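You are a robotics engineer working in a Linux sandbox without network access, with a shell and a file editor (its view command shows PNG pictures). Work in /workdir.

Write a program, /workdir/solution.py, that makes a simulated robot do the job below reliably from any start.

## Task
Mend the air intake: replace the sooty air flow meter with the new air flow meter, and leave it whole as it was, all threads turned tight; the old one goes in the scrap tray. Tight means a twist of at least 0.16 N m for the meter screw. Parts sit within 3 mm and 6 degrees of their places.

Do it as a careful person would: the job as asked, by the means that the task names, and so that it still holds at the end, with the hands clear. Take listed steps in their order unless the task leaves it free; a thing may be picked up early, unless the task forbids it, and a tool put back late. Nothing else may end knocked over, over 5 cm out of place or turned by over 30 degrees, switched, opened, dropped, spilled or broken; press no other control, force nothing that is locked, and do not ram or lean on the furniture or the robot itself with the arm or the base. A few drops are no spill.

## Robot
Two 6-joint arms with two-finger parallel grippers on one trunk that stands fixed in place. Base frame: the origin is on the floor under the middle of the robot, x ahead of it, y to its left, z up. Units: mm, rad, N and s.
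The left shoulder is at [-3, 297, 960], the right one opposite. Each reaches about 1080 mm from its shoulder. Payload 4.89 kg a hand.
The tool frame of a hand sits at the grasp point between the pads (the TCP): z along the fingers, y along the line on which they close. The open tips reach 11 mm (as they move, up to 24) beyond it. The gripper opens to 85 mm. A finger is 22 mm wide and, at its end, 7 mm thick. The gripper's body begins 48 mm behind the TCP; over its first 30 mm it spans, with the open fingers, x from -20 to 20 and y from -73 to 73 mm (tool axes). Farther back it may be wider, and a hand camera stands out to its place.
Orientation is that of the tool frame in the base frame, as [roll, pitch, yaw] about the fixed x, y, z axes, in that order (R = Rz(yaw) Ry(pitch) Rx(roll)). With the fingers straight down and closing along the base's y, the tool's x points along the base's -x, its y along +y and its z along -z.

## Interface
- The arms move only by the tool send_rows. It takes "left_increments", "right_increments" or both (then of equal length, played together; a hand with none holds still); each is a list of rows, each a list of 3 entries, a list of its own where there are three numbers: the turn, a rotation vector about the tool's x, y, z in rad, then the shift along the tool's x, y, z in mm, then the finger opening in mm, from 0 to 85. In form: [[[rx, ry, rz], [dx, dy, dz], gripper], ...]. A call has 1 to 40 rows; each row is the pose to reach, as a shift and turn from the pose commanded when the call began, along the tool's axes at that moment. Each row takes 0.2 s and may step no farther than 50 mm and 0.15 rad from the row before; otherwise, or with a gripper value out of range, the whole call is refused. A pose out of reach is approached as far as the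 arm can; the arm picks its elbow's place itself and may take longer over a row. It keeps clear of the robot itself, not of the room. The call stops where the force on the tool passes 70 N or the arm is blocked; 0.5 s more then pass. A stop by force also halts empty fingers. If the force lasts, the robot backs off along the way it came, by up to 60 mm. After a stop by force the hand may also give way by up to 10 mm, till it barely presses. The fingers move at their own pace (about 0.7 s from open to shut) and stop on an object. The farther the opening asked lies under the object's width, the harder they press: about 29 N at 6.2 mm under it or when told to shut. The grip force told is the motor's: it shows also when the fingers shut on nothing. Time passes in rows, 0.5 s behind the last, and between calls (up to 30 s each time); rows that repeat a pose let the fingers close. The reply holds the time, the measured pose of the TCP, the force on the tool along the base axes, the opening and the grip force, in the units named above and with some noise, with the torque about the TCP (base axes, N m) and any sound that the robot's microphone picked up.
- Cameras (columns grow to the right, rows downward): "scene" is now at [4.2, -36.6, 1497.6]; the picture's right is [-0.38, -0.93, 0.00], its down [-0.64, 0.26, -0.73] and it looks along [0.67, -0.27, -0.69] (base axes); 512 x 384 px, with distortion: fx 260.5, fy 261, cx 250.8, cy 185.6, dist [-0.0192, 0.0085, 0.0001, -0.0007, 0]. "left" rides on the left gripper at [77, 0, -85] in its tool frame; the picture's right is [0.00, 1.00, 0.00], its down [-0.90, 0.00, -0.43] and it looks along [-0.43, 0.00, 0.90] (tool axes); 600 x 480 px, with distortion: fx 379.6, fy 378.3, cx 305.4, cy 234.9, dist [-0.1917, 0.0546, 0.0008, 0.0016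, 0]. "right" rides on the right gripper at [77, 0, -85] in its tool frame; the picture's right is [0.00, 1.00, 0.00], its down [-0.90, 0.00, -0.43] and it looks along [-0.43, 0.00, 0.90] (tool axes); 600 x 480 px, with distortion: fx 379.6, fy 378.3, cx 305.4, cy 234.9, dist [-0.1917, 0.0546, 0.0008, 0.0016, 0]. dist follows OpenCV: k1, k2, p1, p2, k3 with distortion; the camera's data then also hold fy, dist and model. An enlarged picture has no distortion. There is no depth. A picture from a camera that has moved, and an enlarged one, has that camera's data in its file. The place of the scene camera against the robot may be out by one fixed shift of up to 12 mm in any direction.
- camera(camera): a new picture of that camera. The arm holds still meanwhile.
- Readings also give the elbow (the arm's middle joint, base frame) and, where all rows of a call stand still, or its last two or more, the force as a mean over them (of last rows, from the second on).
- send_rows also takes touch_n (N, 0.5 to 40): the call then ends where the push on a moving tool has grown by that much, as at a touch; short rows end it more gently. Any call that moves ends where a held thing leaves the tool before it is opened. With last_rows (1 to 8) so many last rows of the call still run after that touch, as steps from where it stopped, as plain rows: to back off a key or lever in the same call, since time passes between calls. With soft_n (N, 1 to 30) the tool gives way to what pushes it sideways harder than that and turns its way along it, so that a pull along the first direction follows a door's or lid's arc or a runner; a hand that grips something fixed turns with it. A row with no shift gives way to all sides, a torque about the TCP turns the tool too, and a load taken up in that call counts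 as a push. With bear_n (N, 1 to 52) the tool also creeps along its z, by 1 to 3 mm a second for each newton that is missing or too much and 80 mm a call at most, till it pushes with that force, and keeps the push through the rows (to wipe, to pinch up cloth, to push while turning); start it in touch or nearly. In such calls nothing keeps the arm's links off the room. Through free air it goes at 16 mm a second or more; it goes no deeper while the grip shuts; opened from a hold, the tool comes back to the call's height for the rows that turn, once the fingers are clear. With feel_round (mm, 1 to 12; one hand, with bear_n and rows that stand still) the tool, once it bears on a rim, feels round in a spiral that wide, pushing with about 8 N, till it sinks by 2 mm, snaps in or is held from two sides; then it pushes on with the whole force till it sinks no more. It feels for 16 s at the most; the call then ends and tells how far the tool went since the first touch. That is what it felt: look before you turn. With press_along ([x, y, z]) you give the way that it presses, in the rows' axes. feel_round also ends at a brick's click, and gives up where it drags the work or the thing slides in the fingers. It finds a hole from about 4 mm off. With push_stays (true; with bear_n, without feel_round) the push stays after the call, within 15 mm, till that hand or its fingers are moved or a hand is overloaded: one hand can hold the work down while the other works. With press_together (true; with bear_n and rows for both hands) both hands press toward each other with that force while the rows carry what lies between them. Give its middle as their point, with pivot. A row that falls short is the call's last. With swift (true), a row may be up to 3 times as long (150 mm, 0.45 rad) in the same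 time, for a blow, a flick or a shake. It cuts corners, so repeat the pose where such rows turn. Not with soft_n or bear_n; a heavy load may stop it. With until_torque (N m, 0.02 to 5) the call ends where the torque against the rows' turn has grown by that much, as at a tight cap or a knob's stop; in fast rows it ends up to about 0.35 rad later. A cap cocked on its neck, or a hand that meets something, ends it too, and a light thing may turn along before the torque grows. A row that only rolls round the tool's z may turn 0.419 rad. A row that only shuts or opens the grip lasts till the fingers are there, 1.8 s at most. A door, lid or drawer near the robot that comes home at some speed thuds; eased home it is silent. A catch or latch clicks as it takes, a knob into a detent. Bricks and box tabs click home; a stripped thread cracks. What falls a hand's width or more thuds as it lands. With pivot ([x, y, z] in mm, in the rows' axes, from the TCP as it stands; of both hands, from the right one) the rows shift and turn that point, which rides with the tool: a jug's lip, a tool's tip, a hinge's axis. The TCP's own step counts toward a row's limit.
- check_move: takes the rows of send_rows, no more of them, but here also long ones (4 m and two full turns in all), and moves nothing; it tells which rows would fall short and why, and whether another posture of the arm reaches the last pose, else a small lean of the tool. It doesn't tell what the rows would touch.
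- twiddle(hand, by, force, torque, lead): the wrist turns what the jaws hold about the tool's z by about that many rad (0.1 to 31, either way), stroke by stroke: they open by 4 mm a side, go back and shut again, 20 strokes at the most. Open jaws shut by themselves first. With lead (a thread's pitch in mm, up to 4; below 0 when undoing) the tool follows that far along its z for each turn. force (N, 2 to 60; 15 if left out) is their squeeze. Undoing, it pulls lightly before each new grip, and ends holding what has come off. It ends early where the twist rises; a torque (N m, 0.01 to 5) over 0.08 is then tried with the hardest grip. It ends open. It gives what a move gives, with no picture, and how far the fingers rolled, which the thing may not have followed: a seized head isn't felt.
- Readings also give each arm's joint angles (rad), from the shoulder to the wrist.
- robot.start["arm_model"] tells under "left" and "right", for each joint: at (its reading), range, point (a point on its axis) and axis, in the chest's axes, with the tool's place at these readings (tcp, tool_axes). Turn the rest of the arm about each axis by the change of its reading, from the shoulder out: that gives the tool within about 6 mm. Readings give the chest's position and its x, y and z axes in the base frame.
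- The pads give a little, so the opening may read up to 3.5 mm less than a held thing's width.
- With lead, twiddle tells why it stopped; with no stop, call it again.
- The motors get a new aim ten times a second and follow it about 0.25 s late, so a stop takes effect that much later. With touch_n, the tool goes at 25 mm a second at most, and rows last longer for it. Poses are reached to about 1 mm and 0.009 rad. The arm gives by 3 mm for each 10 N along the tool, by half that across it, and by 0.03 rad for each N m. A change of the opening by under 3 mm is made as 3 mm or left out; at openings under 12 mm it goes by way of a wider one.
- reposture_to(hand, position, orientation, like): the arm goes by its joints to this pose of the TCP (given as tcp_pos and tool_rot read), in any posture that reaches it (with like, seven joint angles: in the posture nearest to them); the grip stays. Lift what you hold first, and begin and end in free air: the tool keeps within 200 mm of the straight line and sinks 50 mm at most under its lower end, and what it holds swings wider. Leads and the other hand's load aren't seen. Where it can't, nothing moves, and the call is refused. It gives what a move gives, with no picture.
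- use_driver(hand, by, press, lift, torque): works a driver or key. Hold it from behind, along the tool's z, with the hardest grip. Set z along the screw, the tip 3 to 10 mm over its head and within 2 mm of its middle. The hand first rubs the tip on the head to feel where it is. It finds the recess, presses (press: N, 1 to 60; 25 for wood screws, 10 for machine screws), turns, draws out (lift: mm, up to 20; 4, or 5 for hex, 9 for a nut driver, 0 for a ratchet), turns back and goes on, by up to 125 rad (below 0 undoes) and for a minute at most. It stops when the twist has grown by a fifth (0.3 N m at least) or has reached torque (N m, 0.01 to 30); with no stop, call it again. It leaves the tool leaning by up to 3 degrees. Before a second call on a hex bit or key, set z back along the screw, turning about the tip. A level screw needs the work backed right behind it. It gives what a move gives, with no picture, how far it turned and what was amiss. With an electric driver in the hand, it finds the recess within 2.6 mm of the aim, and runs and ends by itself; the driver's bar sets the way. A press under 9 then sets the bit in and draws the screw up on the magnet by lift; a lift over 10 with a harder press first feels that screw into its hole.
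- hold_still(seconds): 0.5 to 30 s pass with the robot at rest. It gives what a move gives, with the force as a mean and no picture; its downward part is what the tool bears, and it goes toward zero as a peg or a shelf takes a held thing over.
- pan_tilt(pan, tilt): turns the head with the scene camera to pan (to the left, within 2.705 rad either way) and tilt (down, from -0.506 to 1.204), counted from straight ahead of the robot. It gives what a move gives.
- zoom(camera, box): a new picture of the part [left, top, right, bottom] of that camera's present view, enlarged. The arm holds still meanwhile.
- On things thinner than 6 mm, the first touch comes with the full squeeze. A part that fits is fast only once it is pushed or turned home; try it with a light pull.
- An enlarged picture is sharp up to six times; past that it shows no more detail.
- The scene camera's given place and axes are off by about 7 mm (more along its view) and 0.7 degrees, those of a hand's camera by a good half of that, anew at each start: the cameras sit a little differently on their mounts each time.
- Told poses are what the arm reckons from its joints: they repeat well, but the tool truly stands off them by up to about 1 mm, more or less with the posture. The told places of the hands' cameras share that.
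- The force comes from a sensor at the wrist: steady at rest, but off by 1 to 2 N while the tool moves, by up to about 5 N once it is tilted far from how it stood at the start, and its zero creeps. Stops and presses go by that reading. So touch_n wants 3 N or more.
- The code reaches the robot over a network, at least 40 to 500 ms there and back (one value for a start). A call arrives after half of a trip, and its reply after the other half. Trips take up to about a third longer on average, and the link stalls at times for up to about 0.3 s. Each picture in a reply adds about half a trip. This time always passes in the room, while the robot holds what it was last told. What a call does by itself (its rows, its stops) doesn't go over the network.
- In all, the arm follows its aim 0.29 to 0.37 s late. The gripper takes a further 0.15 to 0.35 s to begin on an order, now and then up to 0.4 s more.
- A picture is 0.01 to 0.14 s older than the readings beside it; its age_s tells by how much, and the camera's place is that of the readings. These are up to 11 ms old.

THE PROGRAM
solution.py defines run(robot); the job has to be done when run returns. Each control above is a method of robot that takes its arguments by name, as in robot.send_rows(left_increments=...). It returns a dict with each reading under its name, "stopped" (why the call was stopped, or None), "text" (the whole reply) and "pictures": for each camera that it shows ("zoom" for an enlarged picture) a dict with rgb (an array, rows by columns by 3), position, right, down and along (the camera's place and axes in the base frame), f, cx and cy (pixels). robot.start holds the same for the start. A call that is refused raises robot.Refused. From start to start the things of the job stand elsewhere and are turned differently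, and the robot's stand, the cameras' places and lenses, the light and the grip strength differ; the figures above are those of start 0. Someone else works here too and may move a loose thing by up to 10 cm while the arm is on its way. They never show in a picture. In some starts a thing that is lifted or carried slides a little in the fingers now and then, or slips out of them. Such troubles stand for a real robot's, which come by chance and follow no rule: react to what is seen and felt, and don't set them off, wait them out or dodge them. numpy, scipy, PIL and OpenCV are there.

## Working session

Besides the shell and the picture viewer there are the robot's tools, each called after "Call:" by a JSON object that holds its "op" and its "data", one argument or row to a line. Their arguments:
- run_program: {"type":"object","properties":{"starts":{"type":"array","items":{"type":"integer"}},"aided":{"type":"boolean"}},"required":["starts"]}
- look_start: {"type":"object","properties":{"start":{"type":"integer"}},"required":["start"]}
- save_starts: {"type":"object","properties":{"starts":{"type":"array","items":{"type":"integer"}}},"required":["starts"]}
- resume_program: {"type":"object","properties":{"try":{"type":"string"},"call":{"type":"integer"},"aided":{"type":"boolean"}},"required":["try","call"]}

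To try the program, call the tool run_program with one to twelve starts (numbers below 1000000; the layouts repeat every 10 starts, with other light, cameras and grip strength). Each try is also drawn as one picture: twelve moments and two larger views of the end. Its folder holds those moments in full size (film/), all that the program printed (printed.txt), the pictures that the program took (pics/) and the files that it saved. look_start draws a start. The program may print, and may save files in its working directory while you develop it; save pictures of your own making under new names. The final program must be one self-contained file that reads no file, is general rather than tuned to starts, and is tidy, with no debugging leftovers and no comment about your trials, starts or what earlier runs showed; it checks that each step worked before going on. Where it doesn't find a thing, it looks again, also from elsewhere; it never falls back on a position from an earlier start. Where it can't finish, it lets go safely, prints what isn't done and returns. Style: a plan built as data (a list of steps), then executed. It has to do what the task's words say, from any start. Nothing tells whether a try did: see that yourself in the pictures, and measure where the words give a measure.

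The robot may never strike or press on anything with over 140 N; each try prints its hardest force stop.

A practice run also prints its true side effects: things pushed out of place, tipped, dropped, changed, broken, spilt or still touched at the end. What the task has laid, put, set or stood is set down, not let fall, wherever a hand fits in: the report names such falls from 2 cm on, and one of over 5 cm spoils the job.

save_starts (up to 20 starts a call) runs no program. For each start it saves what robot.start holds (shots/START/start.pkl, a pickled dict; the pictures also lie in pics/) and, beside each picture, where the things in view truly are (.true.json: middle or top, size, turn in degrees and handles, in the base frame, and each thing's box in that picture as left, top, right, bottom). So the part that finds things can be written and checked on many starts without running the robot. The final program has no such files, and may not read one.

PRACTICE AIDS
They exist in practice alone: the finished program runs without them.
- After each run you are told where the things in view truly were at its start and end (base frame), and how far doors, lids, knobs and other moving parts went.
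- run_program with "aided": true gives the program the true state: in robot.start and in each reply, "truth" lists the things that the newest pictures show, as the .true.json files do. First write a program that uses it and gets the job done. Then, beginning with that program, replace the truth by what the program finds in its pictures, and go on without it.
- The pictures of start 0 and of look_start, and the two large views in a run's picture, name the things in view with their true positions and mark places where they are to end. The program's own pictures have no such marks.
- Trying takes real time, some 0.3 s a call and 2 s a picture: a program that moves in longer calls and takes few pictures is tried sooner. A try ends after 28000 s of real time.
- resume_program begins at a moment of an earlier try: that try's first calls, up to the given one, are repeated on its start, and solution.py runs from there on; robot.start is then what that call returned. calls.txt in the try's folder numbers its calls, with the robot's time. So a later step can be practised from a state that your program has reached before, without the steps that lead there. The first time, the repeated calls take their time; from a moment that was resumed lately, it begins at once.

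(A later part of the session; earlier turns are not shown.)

```bash
cd /workdir/dev; cat p40_room.py; sed -n 1,215p p50_sight.py
```

```text
# ---------------------------------------------------------------- keeping clear of things

def hand_balls(opening):
    """Groups of balls (x, y, z, radius) in the tool's axes that cover fingers, body and camera."""
    half = min(opening, 85.0) / 2
    tip = finger_reach(2 * half)
    fingers = [[(x, s * (half + y), tip - z, 0) for x in (-11, 0, 11) for y in (0, 7.5) for z in (0, 10, 20, 30)]
               + [(0, s * (half + 13), tip - 44, 13), (0, s * (half + 15), tip - 62, 15)] for s in (-1, 1)]
    body = [(0, y, -68, 21) for y in (-half - 10, -20, 0, 20, half + 10)] + [(0, 0, -110, 40), (0, 0, -150, 42)]
    others = [body, [(82, 0, -97, 27), (50, 0, -120, 25)], [(0, 0, -195, 42), (0, 0, -245, 50)]]
    return [np.array(group, float) for group in fingers + others]


def round_balls(balls):
    """A convex part round some balls."""
    ways = np.array([w for w in itertools.product((-1, 0, 1), repeat=3) if any(w)], float)
    ways /= np.linalg.norm(ways, axis=1, keepdims=True)
    return (balls[:, None, :3] + balls[:, None, 3:] * ways).reshape(-1, 3)


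def hand_parts(tool, opening):
    return [tool(round_balls(group)) for group in hand_balls(opening)]


def arm_balls(arm, q):
    """Balls in the room that cover an arm's wrist and forearm."""
    joints = arm.chain.forward(q)[2]
    line = np.vstack([np.linspace(joints[4], joints[3], 3), np.linspace(joints[3], joints[2], 6)[1:]])
    return np.c_[line, np.full(len(line), 52.0)]


Stance = collections.namedtuple("Stance", "tool ray cost swing")


class Room:
    """The things whose places are known, and ways for the arms between them."""

    def __init__(self):
        self.things, self.failures = {}, []

    def __getitem__(self, name):
        return self.things[name].pose

    def __contains__(self, name):
        return name in self.things

    def put(self, name, pose, parts=None):
        self.things[name] = Solid(parts or KINDS[name].parts, pose)

    def put_arm(self, arm):
        balls = arm_balls(arm, arm.q)
        parts = hand_parts(arm.tool, arm.width) + [round_balls(balls[:3]), round_balls(balls[2:])]
        self.put(arm.side + " arm", Pose(np.zeros(3)), parts)

    def failures_near(self, tool):
        """How often an arm has failed to get to a tool pose much like this one."""
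        return sum(np.linalg.norm(tool.p - other.p) < 80.0 and np.trace(tool.R.T @ other.R) > 2.95 for other in self.failures)

    def remove(self, name):
        self.things.pop(name, None)

    def others(self, *names):
        return [solid for name, solid in self.things.items() if name not in names]

    def gap(self, balls, skip=()):
        return min([(solid.distance(balls[:, :3]) - balls[:, 3]).min() for solid in self.others(*skip)] + [200.0])

    def hand_gap(self, tool, opening, skip=()):
        balls = np.vstack(hand_balls(opening))
        return self.gap(np.c_[tool(balls[:, :3]), balls[:, 3]], skip)

    def clearance(self, arm, tool, opening=None, skip=(), q=None, loaded=True):
        """The least gap that an arm and its load keep at a pose; -inf if it is out of reach."""
        gap = self.hand_gap(tool, max(arm.opening, arm.width) if opening is None else opening, skip)
        if loaded and arm.load:
            points = (tool @ arm.load.in_hand)(arm.load.points)
            gap = min(gap, self.gap(np.c_[points, np.zeros(len(points))], skip))
        if gap < -5.0:
            return gap
        q = arm.chain.posture(tool) if q is None else q
        return -math.inf if q is None else min(gap, self.gap(arm_balls(arm, q), skip))

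    def passes(self, arm, goals, least):
        """Whether an arm gets through some poses on straight lines, keeping that clear."""
        start, q = arm.aim, arm.q
        for goal in goals:
            along, angle = arm.chain.line(start, q, goal)
            n = max(1, math.ceil(max(np.linalg.norm(goal.p - start.p) / 18.0, angle / 0.15)))
            for k in range(1, n + 1):
                q = arm.chain.solve(along(k / n), q)
                if not arm.chain.allows(q, 0.01) or self.clearance(arm, along(k / n), q=q) < least:
                    return False
            start = goal
        return True

    def ways(self, arm, goal):
        """Ways to a pose, the simplest first: straight, over the top, or by way of the arm's front."""
        def raised(tool, height):
            tool = Pose(at_height(tool.p, max(height, tool.p[2])), tool.R)
            for _ in range(10):
                if arm.chain.posture(tool) is not None:
                    break
                tool = tool.moved(15.0 * unit(flat(arm.base - tool.p)))
            return tool

        yield [goal]
        level = self["bench"].p[2] if "bench" in self else arm.aim.p[2] - 200.0
        for upright in (False, True):
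            for height in level + np.array([150.0, 200.0, 260.0, 320.0]):
                way = [raised(arm.aim, height), raised(goal, height), goal]
                if upright:
                    middle = flat(way[0].p + way[1].p) / 2 - arm.base
                    near = arm.base + min(np.linalg.norm(middle), 680.0) * unit(middle)
                    way.insert(1, Pose(at_height(near, height), facing(yaw_of(middle))))
                yield way

    def way_to(self, arm, goal):
        """A way through free air to a pose, or None."""
        ends = min(self.clearance(arm, arm.aim, q=arm.q), self.clearance(arm, goal))
        for least in (18.0, 8.0) if ends > -math.inf else ():
            for way in self.ways(arm, goal):
                if self.passes(arm, way, min(least, ends - 1.0)) and arm.reaches(way):
                    return way
        return None

    def travel(self, arm, goal, opening=None):
        """Take an arm to a pose through free air."""
        if opening is not None and abs(opening - arm.opening) > 0.5:
            arm.opening = float(opening)
        way = self.way_to(arm, goal)
        if way is None or not arm.arrives(way):
            self.failures.append(goal)
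            raise Trouble(f"the {arm.side} arm finds no way to {np.round(goal.p)}")

    def stances(self, arm, target, distance, pitch, upright, skip):
        """Tool poses from which the hand's camera sees a point, about pitch away from straight down."""
        outward = yaw_of(target - arm.base)
        screens = [solid for solid in self.others(*skip) if solid.distance(target[None])[0] > 3.0]
        for swing, more, farther in itertools.product(np.radians(np.arange(-150, 151, 30)), (0.0, 0.25, 0.5), (0.0, 50.0)):
            ray = math.sin(pitch + more) * heading(outward + swing) - math.cos(pitch + more) * UP
            axes = facing(outward + swing, more if upright else pitch + more - math.radians(14))
            camera = target - (distance + farther) * ray
            if not any(solid.hides(camera, target[None])[0] for solid in screens):
                cost = (1.5 if upright else 0.7) * more + farther / 400 + 0.01 * abs(swing)
                yield Stance(Pose(camera - axes @ CAMERA_AT, axes), ray, cost, swing)

    def spread(self, arm, stances, visited, count):
        """Takes clear stances out of a list, as unlike each other and those visited as may be."""
        def worth(stance):
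            if visited + chosen:
                return min(np.linalg.norm(stance.ray - other.ray) for other in visited + chosen) - 1.5 * stance.cost
            return -stance.cost - 0.05 * abs(abs(stance.swing) - math.pi / 2)

        chosen = []
        while stances and len(visited + chosen) < count:
            stance = stances.pop(max(range(len(stances)), key=lambda k: worth(stances[k])))
            if self.clearance(arm, stance.tool) > 18.0:
                chosen.append(stance)
        chosen.sort(key=lambda stance: stance.swing)
        if chosen and np.trace(arm.aim.R.T @ chosen[-1].tool.R) > np.trace(arm.aim.R.T @ chosen[0].tool.R):
            chosen.reverse()
        return chosen

    def tour(self, arm, target, distance, pitch, count, upright=False, skip=()):
        """Takes the hand's camera round a point, and yields at each of so many stops; pitch is in degrees."""
        stances, visited = list(self.stances(arm, target, distance, math.radians(pitch), upright, skip)), []
        for _ in range(5):
            for stance in self.spread(arm, stances, visited, count):
                way = self.way_to(arm, stance.tool)
                if way and arm.arrives(way, within=20.0):
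                    visited.append(stance)
                    yield


# ---------------------------------------------------------------- finding things

def find_screw(view, guess, reach):
    """The middle of the bright ring on a screw's head, on the level of the guess, or None."""
    image = np.exp(brightness(view) - 5.0)
    grid, scores = round_scores(view, image, guess, reach, (2.9, 3.65), (4.8, 6.0))
    best = np.unravel_index(scores.argmax(), scores.shape)
    if scores[best] < 0.15:
        return None
    centre, radius, share = trace_circle(view, image, grid[best], SCREW_RING, 0.7, ridge=True)
    return centre if share > 0.6 and abs(radius - SCREW_RING) < 0.25 else None


class Sight:
    """Finds things with the head's and the right hand's cameras and notes them in the room."""

    def __init__(self, robot, room, arm):
        self.robot, self.room, self.arm = robot, room, arm
        self.head, self.eye = Eye(robot, "scene"), Eye(robot, "right", arm)
        self.gaze = np.array(robot.start["head pan, tilt"], float)
        self.glance = (0.0, 0.0)
        self.overview = self.bare = self.edges = None
        self.lost = {}

    @property
    def level(self):
        return self.room["bench"].p[2]

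    def parking(self, arm):
        """A place for an arm out of the way, before its shoulder."""
        shift = [330.0, -130.0, 100.0] if arm.side == "left" else [400.0, -120.0, 120.0]
        return Pose(at_height(arm.base, arm.chain.points[1][2]) + shift, facing(yaw_of(shift)))

    def park(self, arm):
        self.room.travel(arm, self.parking(arm))

    def overviews(self):
        """Pictures of the bench from the head, which looks about for as long as more are wanted."""
        self.park(self.arm)
        for glance in ((0.0, 0.0), (0.5, 0.1), (-0.4, 0.1), (0.0, -0.25)):
            if glance != self.glance:
                self.glance = glance
                self.robot.pan_tilt(pan=float(self.gaze[0] + glance[0]), tilt=float(min(self.gaze[1] + glance[1], 1.2)))
            wide = self.head.picture()
            yield self.head.look(wide.p + 1000.0 * wide.R[:, 2], 520.0)

    def look_round(self, target, half, distance, pitch, count, upright=False, skip=()):
        """Enlarged pictures of a place from several sides."""
        views = [self.eye.look(target, half) for _ in self.room.tour(self.arm, target, distance, pitch, count, upright, skip)]
        if len(views) < min(count, 2):
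            raise Trouble(f"the hand's camera gets no view of {np.round(target)}")
        return views

    def ignored(self, view, name):
        """Where in a view other dark things, the hand's own fingers and their load are."""
        dark = [solid for other, solid in self.room.things.items()
                if other != name and other in ("intake", "new meter", "old meter", "driver", "left arm")]
        parts = view.hand + view.load + ([] if name == "driver" else [part for solid in dark for part in solid.parts])
        size = 2 * round(1.5 * view.focal[0] / 250.0) + 1
        return cv2.dilate(paint(view, parts), np.ones((size, size), np.uint8))

    def blocks(self, name):
        """What a thing can neither enter nor be seen through."""
        names = ("bench", "stand", "rack", "tray", "left arm") if name != "driver" else ("bench", "intake", "left arm")
        return [self.room.things[other] for other in names if other in self.room and other != name]

    # ---- things that stand on the bench

    def spot(self, view, name, near=None, within=900.0, sized=False):
        """A rough pose of a standing thing from one picture, or None."""
        kind, shade = KINDS[name], brightness(view)

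        def fits(pose):
            if np.linalg.norm(flat(pose.p - (self.arm.base if near is None else near))) > within:
                return False
            if name != "stand":
                return name != "rack" or np.linalg.norm(pose.p - self.room["stand"].p) > 60.0
            wood, holes = (view.sample(shade, pose(points)[None]) for points in (STAND_HOLES * [1, 0, 1], STAND_HOLES))
            return (wood - holes).max() > 0.4

        level = None if sized else self.level + kind.height
        return spot(view, kind.feature(view), kind.levels, kind.seen, level, kind.period, fits,
                    convex=name not in ("intake", "rack"), least=0.7 if name in ("stand", "leaflet") else 0.55)

    def map_bench(self):
        """Note all that the head's first pictures show."""
        close_up, wide = self.overview
        for name in ("intake", "leaflet", "tray", "driver", "rack"):
            near = self.room["driver"].p if name == "rack" and "driver" in self.room else self.room["stand"].p
            pose = self.spot(close_up, name, near, 60.0 if name == "rack" else 900.0)
            if pose:
                self.room.put(name, pose)
        self.bare = self.bare_places(close_up)
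        self.edges = ConvexHull(np.vstack([self.bare, self.bare_places(wide)])[:, :2]).equations

    def bare_places(self, view):
        """Points at which a view shows bare bench, each with the room round it."""
        places = level_grid(self.room["stand"].p, 800.0, 10.0)
        free = view.shows(places)
        for solid in self.room.others("bench"):
            free &= ~solid.hides(view.p, places)
        close = free & (np.linalg.norm(places - self.room["stand"].p, axis=-1) < 220.0)
        for feature, tolerance in ((warmth, 0.09), (brightness, 0.4)):
            values = view.sample(feature(view), places)
            free &= np.abs(values - np.median(values[close])) < tolerance
        labels = ndimage.label(ndimage.binary_opening(free))[0]
        bare = labels == 1 + np.bincount(labels[close])[1:].argmax()
        return np.c_[places[bare], 10.0 * ndimage.distance_transform_edt(bare)[bare] - 5.0]

    def inside_edges(self, place):
        """How far a place lies inside the bench's edges."""
        return -(self.edges @ [place[0], place[1], 1.0]).max()

    def free_spots(self, radius, near, apart=25.0):
        """Bare places on the bench, some way apart, the nearest to a point first."""
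        places = self.bare[self.bare[:, 3] > radius, :3]
        for solid in self.room.others("bench", "left arm"):
            places = places[solid.distance(places + 10.0 * UP) > radius]
        spots = []
        while len(places) and len(spots) < 40:
            spots.append(places[np.linalg.norm(flat(near)[:2] - places[:, :2], axis=1).argmin()])
            places = places[np.linalg.norm(places - spots[-1], axis=1) > apart]
        return spots

    def survey(self):
        """Find the meter stand, whose size tells the bench's height, and the things round it."""
        for view in self.overviews():
            stand = self.spot(view, "stand", within=1200.0, sized=True)
            if stand:
                stand = fit_outline([view], warmth, STAND, stand, [0, 0, 0.1, 40, 40, 40], [6, 4, 3], 0.03)[0]
                self.room.put("bench", Pose(stand.p), BENCH)
                self.room.put("stand", stand)
                self.overview = (view, self.head.wide)
                return self.map_bench()
        raise Trouble("the meter stand is not to be seen")

    def calibrate(self):
        """Learn how the hand's camera sits on its mount, and the bench's height, from the stand's holes."""
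        target = self.room["stand"]([0, 0, STAND_TOP])
        for _ in self.room.tour(self.arm, target, 330.0, 20, 2):
            view = self.eye.picture()
            stand = self.spot(view, "stand", target, 250.0, sized=True)
            if stand:
                break
        else:
            self.survey()
            raise Trouble("the meter stand is not where it was")
        stand = fit_outline([view], warmth, STAND, stand, [0, 0, 0.1, 20, 20, 20], [4, 3, 2], 0.03)[0]
        self.room.put("bench", Pose(stand.p), BENCH)
        self.room.put("stand", stand)
        marks, sightings = stand(STAND_HOLES), []
        for distance, pitch, count in ((225.0, 42, 2), (185.0, 14, 4)):
            for view in self.look_round(marks.mean(axis=0), 68.0, distance, pitch, count, upright=pitch < 20):
                holes = [find_hole(view, mark, STAND_HOLE, 18.0) for mark in marks]
                sightings += [(view, k, view.project(hole)) for k, hole in enumerate(holes) if hole is not None]
        if len(sightings) < 6:
            raise Trouble("the stand's holes are not to be seen")
        mount, marks, misses = fit_mount(sightings, marks, np.linalg.norm(STAND_HOLES[1] - STAND_HOLES[0]))
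        if misses.max() > 0.8:
            raise Trouble("the views of the stand do not agree")
        self.eye.mount = mount
        stand = Pose(marks.mean(axis=0) - STAND_TOP * UP, rz(yaw_of(marks[1] - marks[0]) - math.pi / 2))
        self.room.put("bench", Pose(stand.p), BENCH)
        self.room.put("stand", stand)
        seen = self.spot(self.overview[0], "stand", stand.p, 40.0)
        if seen:
            self.head.mount[3:] += self.overview[0].told_R.T @ (stand.p - seen.p)
        for view in self.overview:
            view.remount(self.head.mount)
        self.map_bench()

    def rough_places(self, name):
        """Where a standing thing may be: where it last was, then where the head sees it."""
        if name in self.room:
            yield self.room[name]
        for view in self.overviews():
            pose = self.spot(view, name, self.room["stand"].p)
            if pose:
                self.room.put(name, pose)
                yield pose

    def fit_standing(self, view, name, pose):
        kind = KINDS[name]
        return fit_outline([view], kind.feature, kind.seen, pose, [0, 0, 0.1, 5, 5, 0], [4, 2, 1.5], 0.03,
                           ignored=[self.ignored(view, name)])

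    def find_standing(self, name):
        """Find the stand, the rack or the tray from close by."""
        top = np.vstack(KINDS[name].parts)[:, 2].max()
        for rough in self.rough_places(name):
            for _ in self.room.tour(self.arm, rough([0, 0, top]), 270.0, 20, 2, skip=(name,)):
                view = self.eye.look(rough([0, 0, top / 2]), 135.0)
                pose = self.spot(view, name, rough.p, 200.0)
                if not pose:
                    view = self.eye.picture()
                    pose = self.spot(view, name, rough.p, 200.0)
                pose, share = self.fit_standing(view, name, pose) if pose else (None, 0.0)
                if share > 0.3:
                    if name == "rack":
                        hole = find_hole(self.eye.look(pose(top * UP), 25.0), pose(top * UP), RACK_HOLE, 8.0)
                        pose = pose if hole is None else Pose(hole - top * UP, pose.R)
                    self.room.put(name, pose)
                    return pose
        raise Trouble(f"the {name} is not to be seen")

    def still_stands(self, name):
        """Whether a picture from where the hand is shows a standing thing at its noted pose."""
        seen, share = self.fit_standing(self.eye.picture(), name, self.room[name])
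        return share > 0.45 and np.linalg.norm(seen.p - self.room[name].p) < 3.0

    def tray_holds_meter(self):
        """Whether something of a meter's size hides the tray's floor, and nothing lies over its rim."""
        tray = self.find_standing("tray")
```

```bash
cd /workdir/dev; sed -n 216,437p p50_sight.py
```

```text
        view = self.eye.look(tray(12.0 * UP), 100.0)
        inside = level_grid(12.0 * UP, 60.0, 1.0)[15:-15]
        rim = np.vstack([np.linspace(a, b, 60) for a, b in itertools.pairwise(
            np.array([[1, 1, 1], [-1, 1, 1], [-1, -1, 1], [1, -1, 1], [1, 1, 1]]) * [66.0, 51.0, 24.0])])[None]
        inside, rim = (view.sample(redness(view), tray(points)) for points in (inside, rim))
        dull = 0.5 * np.median(inside)
        return np.sum(inside < dull) > 700 and ndimage.uniform_filter1d((rim[0] < dull) * 1.0, 8).max() < 0.9

    # ---- screws and the seat

    def see_screw(self, meter, k, reach=3.0):
        """The head of the screw in an ear of a meter, or None. Its ring shines only to some sides."""
        guess, rays = meter(EARS[k] + 12.5 * UP), []
        for pitch, count in ((12, 2), (8, 4)):
            for _ in self.room.tour(self.arm, guess, 175.0, pitch, count, True, ("new meter", "old meter")):
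                view = self.eye.look(guess, 18.0 + reach)
                point = find_screw(view, guess, reach)
                if point is None:
                    continue
                for other, pixel in rays:
                    head, miss = meet([(other, pixel), (view, view.project(point))])
                    if miss < 0.6 and np.linalg.norm(view.p - other.p) > 28.0 and abs(head[2] - guess[2]) < 12.0:
                        return head
                rays.append((view, view.project(point)))
        return None

    def find_seat(self):
        """Find the old meter in the intake by its two screws and its brown connector; returns the screws' heads."""
        for rough in self.rough_places("intake"):
            self.room.put("old meter", rough)
            heads = [self.see_screw(rough, k, 20.0) for k in range(2)]
            if any(head is None for head in heads):
                continue
            if abs(np.linalg.norm(heads[1] - heads[0]) - np.linalg.norm(EARS[1] - EARS[0])) > 1.2:
                continue
            view, seats = self.eye.look(np.mean(heads, axis=0), 45.0), []
            for a, b in (heads, heads[::-1]):
                axes = rz(yaw_of(b - a) - yaw_of(EARS[1] - EARS[0]))
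                seat = Pose(at_height((a + b) / 2 - axes @ EARS.mean(axis=0), self.level + SEAT), axes)
                seats.append((view.sample(warmth(view), seat(level_grid([0, 21, 13.6], 4.0, 1.0))).mean(), seat, [a, b]))
            _, seat, heads = max(seats, key=lambda s: s[0])
            self.room.put("intake", seat)
            self.room.put("old meter", seat)
            return heads
        raise Trouble("the old meter's screws are not to be seen")

    # ---- things that may lie any way

    def fit(self, views, name, pose, stiff=(0.3, 0.3, 0.3, 8, 8, 8), reaches=(5, 4, 3, 2, 1.5, 1), axes=np.eye(3)):
        feature, least = EDGES[name]
        return fit_outline(views, feature, KINDS[name].seen, pose, stiff, reaches, least, self.blocks(name),
                           [self.ignored(view, name) for view in views], axes)

    def variants(self, name, pose):
        """A pose and those that look much like it."""
        if name == "driver":
            ends = (Pose(np.zeros(3)), Pose([0, 0, 188.0], turn([math.pi, 0, 0])))
            return [pose @ end @ Pose(np.zeros(3), rz(a)) for end in ends for a in np.radians([0, 20, 40])]
        return [pose @ Pose(np.zeros(3), rz(a)) for a in np.radians([0, 180])]

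    def blobs_like(self, view, name):
        """Places at which a view shows a patch of about the colour and size of a thing, the likeliest first."""
        kind, found = KINDS[name], []
        image = kind.feature(view)
        known = self.ignored(view, name) | paint(view, self.room.things["leaflet"].parts if "leaflet" in self.room else [])
        for contour in blobs(np.where(known > 0, np.percentile(image, 20), image), kind.levels, 12, image.size / 6):
            place = view.on_level(contour[:, 0].mean(axis=0), self.level + 25.0)
            area = cv2.contourArea(contour) / view.scale(place) ** 2
            if 420.0 < area < 3600.0 and np.linalg.norm(flat(place - self.arm.base)) < 1150.0 and self.inside_edges(place) > -30.0:
                patch = cv2.drawContours(np.zeros(image.shape, np.uint8), [contour], 0, 1, -1)
                band = cv2.dilate(patch, np.ones((7, 7), np.uint8)) > patch
                contrast = np.median(image[patch > 0]) - np.median(image[band])
                found.append((min(contrast, 0.7) - 0.4 * abs(math.log(area / 1500.0)), place))
        places = []
        for worth, place in sorted(found, key=lambda f: -f[0]):
            if worth > 0.15 and all(np.linalg.norm(place - other) > 30.0 for other in places):
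                places.append(place)
        return places

    def loose_places(self, name):
        """Where a loose thing may be: where it last was, then wherever a camera sees its like."""
        middle = np.vstack(KINDS[name].seen).mean(axis=0)
        if name in self.room:
            yield self.room[name](middle)
        last = self.room[name] if name in self.room else self.lost.get(name)
        for centre in ([at_height(last(middle), self.level)] if last else []) + [self.room["stand"].p]:
            for _ in self.room.tour(self.arm, centre + 60.0 * UP, 330.0, 12, 2, skip=(name,)):
                yield from self.blobs_like(self.eye.picture(), name)[:2]
        for view in self.overviews():
            yield from self.blobs_like(view, name)[:3] + self.blobs_like(self.head.wide, name)[:3]
        for centre in self.free_spots(30.0, self.room["stand"].p, 230.0):
            for _ in self.room.tour(self.arm, centre + 60.0 * UP, 330.0, 12, 1):
                yield from self.blobs_like(self.eye.picture(), name)[:3]

    def find_near(self, name):
        """Measure a thing that should be close to its noted pose, or else search for it."""
        if name not in self.room:
            return self.find_loose(name)
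        noted, middle = self.room[name], np.vstack(KINDS[name].seen).mean(axis=0)
        if name == "driver":
            views = self.look_round(noted(middle), 55.0, 200.0, 50, 2, skip=(name,))
        else:
            views = self.look_round(noted(8.0 * UP), 46.0, 180.0, 16, 2, upright=True, skip=(name,))
        pose, share = self.fit(views, name, noted, (0.05, 0.05, 0.1, 3, 3, 3), (5, 3, 2, 1.5, 1, 0.6))
        if share < 0.55:
            if name == "new meter" and self.in_stand(noted):
                self.find_standing("stand")
            pose = self.find_loose(name)
            if not self.in_stand(pose):
                return pose
            views = self.look_round(pose(8.0 * UP), 46.0, 180.0, 16, 2, upright=True, skip=(name,))
        if name != "driver" and self.in_stand(pose):
            upright = Pose(at_height(pose(8.0 * UP), self.level + STAND_TOP), rz(pose.yaw))
            pose = self.fit(views, name, upright, (0, 0, 0.1, 3, 3, 0), (1.5, 1, 0.6))[0]
        self.room.put(name, pose)
        return pose

    def in_stand(self, meter):
        return meter.tilt < 0.08 and np.linalg.norm(self.room["stand"](STAND_HOLES) - meter.p, axis=1).min() < 3.5

    def find_loose(self, name):
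        """Find a meter or the driver, however it lies."""
        kind, tried = KINDS[name], []
        middle = np.vstack(kind.seen).mean(axis=0)
        for place in self.loose_places(name):
            if sum(np.linalg.norm(place - other) < 25.0 for other in tried) > 1:
                continue
            tried.append(place)
            try:
                views = self.look_round(place, 68.0, 235.0, 50 if name == "driver" else 27, 3, skip=(name, "bench"))
            except Trouble:
                continue
            guesses = search_poses(views, kind.feature, kind.seen, place, self.blocks(name),
                                   [self.ignored(view, name) for view in views])
            guesses = [pose for guess in guesses[:1 if name == "driver" else 3] for pose in self.variants(name, guess)]
            if name != "driver":
                guesses += [Pose(hole, rz(yaw)) for hole in self.room["stand"](STAND_HOLES)
                            if np.linalg.norm(flat(hole - place)) < 30.0 for yaw in np.radians(np.arange(0, 360, 30))]
            fits = [self.fit(views, name, pose) for pose in guesses]
            fits = [fit for fit in fits if fit[0](np.vstack(kind.parts))[:, 2].min() > self.level - 4.0]
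            pose, share = max(fits + [(None, 0.0)], key=lambda fit: fit[1])
            if share > 0.5 and np.linalg.norm(pose(middle) - place) < 45.0:
                if name == "driver" and name in self.room:
                    turned = yaw_of(pose.R.T @ self.room[name].R[:, 0])
                    pose = pose @ Pose(np.zeros(3), rz(turned - wrap(turned, math.pi / 3)))
                self.room.put(name, pose)
                return pose
        raise Trouble(f"the {name} is not to be found")

    def still_there(self, name):
        """Whether a picture from where the hand is shows the thing at its noted pose."""
        pose = self.room[name]
        middle = np.vstack(KINDS[name].seen).mean(axis=0)
        view = self.eye.look(pose(middle), 50.0)
        seen, share = self.fit([view], name, pose, (0.02, 0.02, 0.02, 2, 2, 0.5), (3, 2, 1))
        return share > 0.35 and np.linalg.norm(seen(middle) - pose(middle)) < 2.5

    def inspect_meter(self):
        """Measure how a meter sits in the fingers; returns whether it has slid between the pads."""
        tool, load = self.arm.tool, self.arm.load
        noted = tool @ load.in_hand
        view = self.eye.look(noted(-10.0 * UP), 58.0)
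        fingers = [cv2.dilate(paint(view, view.hand), np.ones((11, 11), np.uint8))]
        feature, least = EDGES[load.name]

        def fit(pose, stiff, reaches):
            return fit_outline([view], feature, METER, pose, stiff, reaches, least, ignored=fingers, axes=tool.R)

        slides = [tool @ Pose([0, 0, z], turn([0, angle, 0])) @ load.in_hand for z in (0, 6) for angle in (0, -0.2, 0.2)]
        seen, share = max((fit(pose, [0, 0.15, 0, 5, 0.5, 5], (6, 4, 3, 2, 1, 0.6)) for pose in slides), key=lambda f: f[1])
        slid = share > max(0.45, fit(noted, [0, 0.004, 0, 0.2, 0.2, 0.2], (1, 0.6))[1] + 0.12)
        if slid:
            load.in_hand = tool.inverse() @ seen
        return slid

    def see_handle(self):
        """The pose of the driver in the tool's frame, as its handle shows it. Depth is seen poorly,
        so it is taken to have slid only along itself, unless the picture clearly shows otherwise."""
        tool, load = self.arm.tool, self.arm.load
        load.square_handle(self.arm.width)
        middle = Pose(HANDLE_MIDDLE * UP)
        noted, parts = tool @ load.handle @ middle, [middle.inverse()(part) for part in HANDLE]
        across = unit(np.cross(tool.R[:, 1], noted.R[:, 2]))
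        axes = np.column_stack([across, tool.R[:, 1], np.cross(across, tool.R[:, 1])])
        view = self.eye.look(noted(-10.0 * UP), 48.0)

        def best(shifts, leans, stiff):
            guesses = [Pose(noted.p + axes @ [x, 0, z], turn(lean * axes[:, 1]) @ noted.R)
                       for x, z, lean in itertools.product(shifts, (0, -5, -11), leans)]
            return max((fit_outline([view], greenness, parts, guess, stiff, (6, 4, 3, 2, 1, 0.6), 0.05, axes=axes)
                        for guess in guesses), key=lambda fit: fit[1])

        slid = best([0.0], [0.0], [0.01, 0.02, 0.01, 0, 0.5, 6])
        shifted = best((0, -10, 10), (0, -0.2, 0.2), [0.01, 0.15, 0.01, 6, 0.5, 6])
        apart = abs((shifted[0].p - noted.p) @ across) > 4.0 or shifted[0].R[:, 2] @ noted.R[:, 2] < math.cos(0.08)
        pose, share = shifted if shifted[1] > slid[1] + 0.12 and (apart or slid[1] < 0.35) else slid
        if share < 0.35:
            raise Trouble("the driver is not to be seen in the fingers")
        return tool.inverse() @ pose @ middle.inverse()

    def inspect_driver(self):
        """Measure how the driver sits in the fingers: roughly by its handle, then by the end of its shank."""
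        tool, load = self.arm.tool, self.arm.load
        load.handle = self.see_handle()
        pose = tool @ load.handle
        view = self.eye.look(pose(8.0 * UP), 14.0)
        handle = cv2.dilate(paint(view, [pose(part) for part in HANDLE]), np.ones((21, 21), np.uint8))
        fine, share = fit_outline([view], darkness, SHANK, pose, [0, 0, 0, 2, 2, 0], (3.5, 2.5, 1.5, 0.8, 0.4), 0.04,
                                  ignored=[handle], axes=tool.R)
        load.in_hand = tool.inverse() @ (fine if share > 0.4 else pose)
        return load.in_hand, share

    def follow_driver(self):
        """Note how the driver has slid in the fingers; returns whether only along itself."""
        load, seen = self.arm.load, self.see_handle()
        slide = (load.handle.inverse() @ seen).p
        if np.linalg.norm(slide[:2]) > 2.2 or seen.R[:, 2] @ load.handle.R[:, 2] < math.cos(0.06):
            load.in_hand = load.handle = seen
            return False
        if abs(slide[2]) > 0.7:
            load.in_hand, load.handle = load.in_hand @ Pose(slide[2] * UP), load.handle @ Pose(slide[2] * UP)
        return True
```

```bash
cd /workdir/dev; cat p60_job.py
```

```text
# ---------------------------------------------------------------- the job

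def lean_of(tool):
    return math.pi - tool.tilt


def spun(pose, count):
    """A pose turned about the upright through its origin in so many even steps."""
    return [Pose(pose.p, rz(2 * math.pi * k / count) @ pose.R) for k in range(count)]


class Job:
    """The steps of the job. Each looks at how things stand, so it can be begun again after a trouble."""

    def __init__(self, robot):
        self.room = Room()
        self.left, self.right = Arm(robot, "left"), Arm(robot, "right")
        self.sight = Sight(robot, self.room, self.right)
        self.depot = self.left_post = self.driver_yaw = None
        self.heads = [None, None]

    # ---- taking and letting go

    def fits_hand(self, tool, opening, name, least=2.0):
        """The least gap on the way in along the fingers, and out upwards; None if it is too small."""
        poses = [tool, tool.backed(20.0), tool.backed(55.0), tool.moved(25.0 * UP), tool.moved(65.0 * UP)]
        gap = self.room.hand_gap(tool, opening - 12.0, (name,))
        for pose in poses:
            if gap > least:
                gap = min(gap, self.room.clearance(self.right, pose, opening, (name,), loaded=False))
        if gap <= least:
            return None
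        return gap if self.right.chain.posture(tool.moved(95.0 * UP)) is not None else min(gap, 3.0)

    def awkward(self, tool):
        """A cost for leaning fingers and past failures, and a small one for a far reach and a camera on the far side."""
        wrist = flat(tool.backed(240.0).p - self.right.base)
        cost = lean_of(tool) ** 2 + 0.5 * self.room.failures_near(tool)
        return cost + max(0.0, np.linalg.norm(wrist) - 600.0) / 2000.0 + 0.02 * (tool.R[:, 0] @ unit(wrist))

    def best_place(self, name, in_hand, width, targets, steepest=1.3):
        """Of some poses for a held thing, the one that the hand reaches best, with its cost."""
        best = (math.inf, None)
        tools = [(target, target @ in_hand.inverse()) for target in targets]
        for cost, target, tool in sorted(((self.awkward(tool), target, tool) for target, tool in tools
                                          if lean_of(tool) < steepest), key=lambda t: t[0]):
            if cost + 0.15 > best[0]:
                break
            gap = self.fits_hand(tool, width + 14.0, name)
            if gap is not None and cost + 1.5 / gap < best[0]:
                best = (cost + 1.5 / gap, target)
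        return best

    def choose_grasp(self, name, pose, *wishes, steepest=1.3):
        """The grasp on a thing at a pose that serves best to bring it to another. A wish is some
        grasps and some such poses; the first wish that can be met counts."""
        for grasps, targets in wishes:
            best = (math.inf, None)
            for cost, grasp in sorted(((grasp.cost + self.awkward(pose @ grasp.tool), grasp) for grasp in grasps
                                       if lean_of(pose @ grasp.tool) < 1.0), key=lambda option: option[0]):
                gap = self.fits_hand(pose @ grasp.tool, grasp.width + 14.0, name) if cost < best[0] else None
                if gap is not None and cost + 1.5 / gap < best[0]:
                    cost += 1.5 / gap + self.best_place(name, grasp.tool.inverse(), grasp.width, targets, steepest)[0]
                    best = (cost, grasp) if cost < best[0] else best
            if best[1]:
                return best[1]
        raise Cramped(f"the hand cannot get at the {name}")

    def roomier(self, name):
        """Shifts along the bench that give a lying thing more room, the best first."""
        points = self.room[name](skin(KINDS[name].parts, 7.0))
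        points[:, 2] = np.maximum(points[:, 2], self.sight.level + 22.0)
        middle = points.mean(axis=0)

        def gap(shift):
            return self.room.gap(np.c_[points + shift, np.zeros(len(points))], (name, "bench"))

        shifts = [length * heading(yaw) for yaw in np.radians(np.arange(0, 360, 15)) for length in (22.0, 45.0)]
        shifts = [shift for shift in shifts if min(gap(s * shift) for s in (0.2, 0.45, 0.7, 1.0)) > min(gap(0.0), 0.0) - 1.5
                  and self.sight.inside_edges(middle + shift) > min(self.sight.inside_edges(middle), 70.0)]
        return sorted(shifts, key=lambda shift: -min(gap(shift), 40.0) - shift @ unit(flat(self.right.base - middle)) / 3)

    def choose_push(self, name):
        """The tool poses at the start and the end of a push with shut fingers that gives a thing more room."""
        arm, room, thing = self.right, self.room, self.room.things[name]
        points, finger = thing.pose(skin(KINDS[name].seen, 7.0)), np.vstack(hand_balls(0.0)[:2])[:, :3]
        middle, shifts = points.mean(axis=0), self.roomier(name)
        heights = np.arange(max(points[:, 2].min(), self.sight.level) + 5.0, points[:, 2].max() - 4.0, 6.0)[:5]
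        for some, aside in itertools.product((shifts[:10], shifts[10:]), (0.0, 14.0, -14.0)):
            for shift, height, lean, swing in itertools.product(some, heights, (0.0, 0.4, 0.8), (0, 0.7, -0.7, 1.5, -1.5)):
                way, axes = unit(shift), facing(yaw_of(middle - arm.base) + swing, lean)
                tips = at_height(middle, height + 11.0 * math.sin(lean)) + aside * np.cross(UP, way)
                start = Pose(tips, axes).backed(finger_reach(0.0))
                fingers = np.vstack([start(finger) + z * UP for z in (0.0, 10.0, 20.0)])
                near = thing.distance(fingers - np.arange(0.0, 110.0, 2.0)[:, None, None] * way).min(axis=1) < 4.0
                start = start.moved(-2.0 * np.argmin(near) * way)
                path = [start.moved(s * (shift + 4.0 * way) + z * UP) for z in (0.0, 30.0, 70.0) for s in (0.0, 0.5, 1.0)]
                if near[:3].all() and not room.failures_near(start) \
                        and all(room.clearance(arm, tool, 0.0, (name,)) > 1.5 for tool in path):
                    return start, path[2]
        raise Trouble(f"the hand can neither take nor push the {name}")

    def nudge(self, name):
        """Push a lying thing along the bench with shut fingers, to where it has more room."""
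        arm, room = self.right, self.room
        start, end = self.choose_push(name)
        room.failures.append(start)
        room.travel(arm, start.moved(70.0 * UP), 0.0)
        if arm.feel(start, 6.0, 5.0) < 2.0:
            arm.feel(end, 8.0, 4.0)
            room.put(name, room[name].moved(flat(arm.tool.p - start.p)))
            arm.go(arm.aim.moved(3.0 * unit(start.p - end.p)))
        arm.go(arm.aim.moved(70.0 * UP), step=15.0)
        arm.grip(50.0)

    def take(self, name, grasp):
        """Close the right hand on a thing."""
        arm, tool = self.right, self.room[name] @ grasp.tool
        self.room.travel(arm, tool.backed(55.0), grasp.width + 14.0)
        if not self.seated(name) and not self.sight.still_there(name):
            raise Trouble(f"the {name} is no longer where it was")
        if arm.feel(tool, 6.0, 5.0) > 2.0:
            self.room.failures.append(tool)
            raise Trouble(f"the fingers met something on the way to the {name}")
        miss = (tool.inverse() @ arm.tool).p
        width = arm.grip(0.0)
        if not grasp.width - 4.0 < width < grasp.width + 4.0:
            arm.grip(grasp.width + 14.0)
            raise Trouble(f"the fingers closed to {width} mm, not on the {name}")
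        arm.load = Load(name, KINDS[name].parts, grasp.tool.inverse().moved(-miss * [1, 0, 1]), width)
        self.room.remove(name)
        self.sight.lost.pop(name, None)

    def lift(self, force=15.0):
        """Lift the load well clear of any hole; a driver that slides meanwhile is lifted so much more."""
        arm, load = self.right, self.right.load
        floor = (arm.tool @ load.in_hand).p[2]
        if arm.feel(arm.aim.moved(85.0 * UP), force, 5.0) > 20.0:
            raise Trouble(f"the {load.name} does not come free")
        if load.shows_handle:
            self.sight.follow_driver()
            short = floor + 85.0 - (arm.tool @ load.in_hand).p[2]
            if short > 8.0:
                arm.feel(arm.aim.moved(short * UP), force, 5.0)

    def tool_for(self, pose):
        """The tool pose that brings the right hand's load to a pose."""
        return pose @ self.right.load.in_hand.inverse()

    def place_for_load(self, targets, steepest=1.3):
        load = self.right.load
        return self.best_place(load.name, load.in_hand, load.width, targets, steepest)[1]

    def let_go(self, back=55.0):
        arm = self.right
        load, arm.load = arm.load, None
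        self.room.put(load.name, arm.tool @ load.in_hand, load.parts)
        arm.grip(load.width + 14.0)
        arm.go(arm.aim.backed(back), step=12.0)

    def bring_over(self, name, places, height):
        """Bring the load that high over the best of some places on a standing thing, which may
        have been moved. Returns the place, or None if the hand reaches none as it holds the load."""
        for fresh in (False, True):
            place = self.place_for_load(places())
            if place is None:
                return None
            tools = [self.tool_for(place.moved(h * UP)) for h in np.arange(height, 0.0, -10.0)]
            self.room.travel(self.right, next(tool for tool in tools if self.right.chain.posture(tool) is not None))
            if fresh or self.sight.still_stands(name):
                return place
            self.sight.find_standing(name)

    def inspect_load(self):
        """Measure how the driver or a meter sits in the fingers, against the bare bench."""
        arm, load = self.right, self.right.load
        stand, is_driver = self.room["stand"].p, load.name == "driver"
        for spot in self.sight.free_spots(45.0 if is_driver else 70.0, (self.depot.p + stand) / 2 if self.depot else stand)[:20]:
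            for swing in np.radians([0, 45, -45, 90, -90, 135, -135, 180]):
                axes = rz(swing) @ arm.aim.R
                ray, height = axes @ (load.in_hand.p - CAMERA_AT), 45.0 if is_driver else 90.0
                tool = Pose(at_height(spot + ray * height / min(ray[2], -60.0), spot[2] + height) - axes @ load.in_hand.p, axes)
                if self.room.clearance(arm, tool) > 20.0:
                    self.room.travel(arm, tool)
                    return self.sight.inspect_driver() if is_driver else self.sight.inspect_meter()
        raise Trouble(f"there is no bare place over which to look at the {load.name}")

    def lower(self, place, early=12.0):
        """Lower the load till it rests, about at a pose, and let it go."""
        arm = self.right
        if arm.feel(self.tool_for(place.moved(-8.0 * UP)), 5.0, 2.5) > 8.0 + early:
            raise Trouble(f"the {arm.load.name} met something on its way down")
        if not arm.stopped and arm.force[2] < 2.0:
            raise Trouble(f"there is nothing under the {arm.load.name}")
        self.let_go()

    def handy_places(self, name):
        """Sets of poses for a thing in the open, those first from which a meter is best stood upright."""
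        base, stand = self.right.base, self.room["stand"].p
        spots = self.sight.free_spots(80.0, stand + 160.0 * unit(flat(base - stand)))[:12:4]
        if name == "driver":
            yield [pose for spot in spots for pose in lying_drivers(spot)]
            return
        for rests, facing_base in ((RESTS[:1], 0.3), (RESTS[:3], 0.3), (RESTS, -1.0)):
            yield [pose for spot in spots for pose in lying_meters(spot, rests)
                   if pose.R[:, 2] @ unit(flat(base - spot)) > facing_base]

    def grasp_for(self, name, grasps, targets, steepest=1.3):
        """A grasp with which a thing can be brought to one of some poses, or else into the open."""
        moving = DRIVER_GRASPS if name == "driver" else METER_GRASPS
        handy = [(moving, places) for places in self.handy_places(name)]
        try:
            return self.choose_grasp(name, self.room[name], (grasps, targets), steepest=steepest)
        except Cramped:
            return self.choose_grasp(name, self.room[name], *handy)

    def pick_up(self, name, grasps, targets, steepest=1.3):
        """Take a thing and lift it; one that the fingers cannot get round is pushed to where it has more room."""
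        try:
            self.take(name, self.grasp_for(name, grasps, targets, steepest))
        except Cramped:
            if not self.seated(name):
                self.nudge(name)
            raise
        self.lift(30.0 if self.in_bore(self.right.tool @ self.right.load.in_hand) else 15.0)

    def lay_handier(self):
        """Lay the held thing down in the open, to take it anew."""
        name = self.right.load.name
        for places in self.handy_places(name):
            place = self.place_for_load(places)
            if place:
                self.room.travel(self.right, self.tool_for(place.moved(35.0 * UP)))
                return self.lower(place, 30.0)
        raise Trouble(f"there is no room to lay the {name} down")

    def lose(self, name, pose):
        """Note that a thing has slipped out; a meter over the intake's bore has most likely sunk into it."""
        self.room.remove(name)
        self.sight.lost[name] = pose
        if name.endswith("meter") and self.in_bore(pose):
            self.room.put(name, self.room["intake"].moved(5.0 * UP))

    def recover(self):
        """After a trouble: let things settle, and get the right hand out of any narrow place."""
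        arm = self.right
        arm.rest(1.5)
        if not arm.load and arm.opening == 0.0:
            arm.grip(min(85.0, arm.width + 14.0))
        if self.room.clearance(arm, arm.tool, q=arm.q) > 15.0:
            return
        if not arm.load:
            arm.feel(arm.aim.backed(45.0), 25.0, 5.0)
        elif arm.feel(arm.aim.moved(60.0 * UP), 35.0, 5.0) > 15.0 and arm.stopped:
            self.let_go()

    def set_down(self):
        """Set whatever the right hand holds, but for the driver, down on bare bench."""
        arm = self.right
        if arm.load and arm.load.name != "driver":
            for spot in self.sight.free_spots(70.0, arm.tool.p)[:1]:
                self.room.travel(arm, Pose(spot + 130.0 * UP, facing(yaw_of(spot - arm.base))))
            self.release(arm)

    def release(self, arm):
        """Lower a hand till it touches, and open it."""
        arm.feel(Pose(at_height(arm.aim.p, self.sight.level), arm.aim.R), 5.0, 5.0)
        arm.load = None
        arm.grip(50.0)
        arm.feel(arm.aim.moved(100.0 * UP), 20.0, 5.0)

    def clear_hands(self):
        for arm in (self.right, self.left):
            if arm.load:
                self.release(arm)
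        self.sight.park(self.right)
        self.park_left()

    # ---- the first look

    def survey(self):
        self.park_left()
        self.sight.survey()

    def calibrate(self):
        self.sight.calibrate()

    def find_seat(self):
        self.heads = self.sight.find_seat()

    # ---- the meters

    def stand_places(self):
        return [pose for hole in self.room["stand"](STAND_HOLES) for pose in spun(Pose(hole), 24)]

    def in_bore(self, meter):
        off = meter.p - self.room["intake"].p
        return np.linalg.norm(flat(off)) < 3.0 and off[2] < PROBE + 25.0

    def seated(self, name):
        return name in self.room and self.in_bore(self.room[name])

    def stand_new_meter(self):
        """Stand the new meter upright in a hole of the meter stand."""
        arm, name = self.right, "new meter"
        for _ in range(5):
            if arm.load:
                self.lay_handier()
            if self.sight.in_stand(self.sight.find_near(name)):
                return
            self.pick_up(name, HEAD_GRASPS, self.stand_places())
            place = self.bring_over("stand", self.stand_places, PROBE + 26.0)
            if place and abs(arm.width - arm.load.width) < 1.5:
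                self.lower(place, 4.0)
        raise Trouble("the new meter does not stand in the stand")

    def tray_places(self):
        return lying_meters(self.room["tray"](TRAY_FLOOR * UP))

    def press_home(self, name):
        """Press with shut fingers on the meter in the intake; their height tells whether it is home."""
        arm, seat = self.right, self.room["intake"]
        tool = Pose(seat((HEAD_TOP + finger_reach(0.0)) * UP), facing(yaw_of(seat.p - arm.base)))
        self.room.travel(arm, tool.moved(50.0 * UP), 0.0)
        arm.feel(tool.moved(-14.0 * UP), 6.0, 4.0)
        if -4.0 < arm.tool.p[2] - tool.p[2] < 25.0:
            arm.send([(np.zeros(3), np.zeros(3))] * 10, bear_n=30.0)
        high = arm.tool.p[2] - tool.p[2]
        arm.move(tool.moved(50.0 * UP), step=12.0)
        arm.grip(50.0)
        if not -4.0 < high < 25.0:
            self.room.remove(name)
            self.sight.lost[name] = seat
        if abs(high) > 2.5:
            raise Trouble(f"the {name} does not sit in the intake")
        self.room.put(name, seat)

    def scrap_old_meter(self):
        """Pull the old meter out and lay it in the scrap tray."""
        arm, name = self.right, "old meter"
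        for _ in range(4):
            if not arm.load:
                if self.sight.tray_holds_meter() and name not in self.sight.lost and not self.seated(name):
                    return
                if not self.seated(name):
                    self.sight.find_near(name)
                elif self.room[name].p[2] > self.room["intake"].p[2] + 1.0:
                    self.press_home(name)
                self.pick_up(name, HEAD_GRASPS if self.seated(name) else METER_GRASPS, self.tray_places())
            place = self.bring_over("tray", self.tray_places, 50.0)
            if place:
                self.lower(place, 20.0)
            else:
                self.lay_handier()
        raise Trouble("the old meter does not lie in the tray")

    def fit_new_meter(self):
        """Take the new meter, with the screws in its ears, from the stand and push it home in the intake."""
        arm, name, seat = self.right, "new meter", self.room["intake"]
        if not self.seated(name):
            if arm.load:
                self.inspect_load()
            else:
                self.stand_new_meter()
                upright = [grasp for grasp in HEAD_GRASPS if grasp.width > 35.0 and lean_of(grasp.tool) < 0.1]
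                self.take(name, self.choose_grasp(name, self.room[name], (upright, [seat])))
                self.lift()
            self.room.travel(arm, self.tool_for(seat.moved((PROBE + 30.0) * UP)))
            if arm.feel(self.tool_for(seat.moved((PROBE - 14.0) * UP)), 6.0, 2.0) > 3.0:
                raise Trouble("the new meter does not go into the intake")
            arm.feel(self.tool_for(seat.moved(-9.0 * UP)), 35.0, 2.0)
            self.let_go()
        self.press_home(name)
        self.heads = [self.sight.see_screw(seat, k) for k in range(2)]
        if any(head is None for head in self.heads):
            raise Trouble("a screw is missing from the new meter")
```

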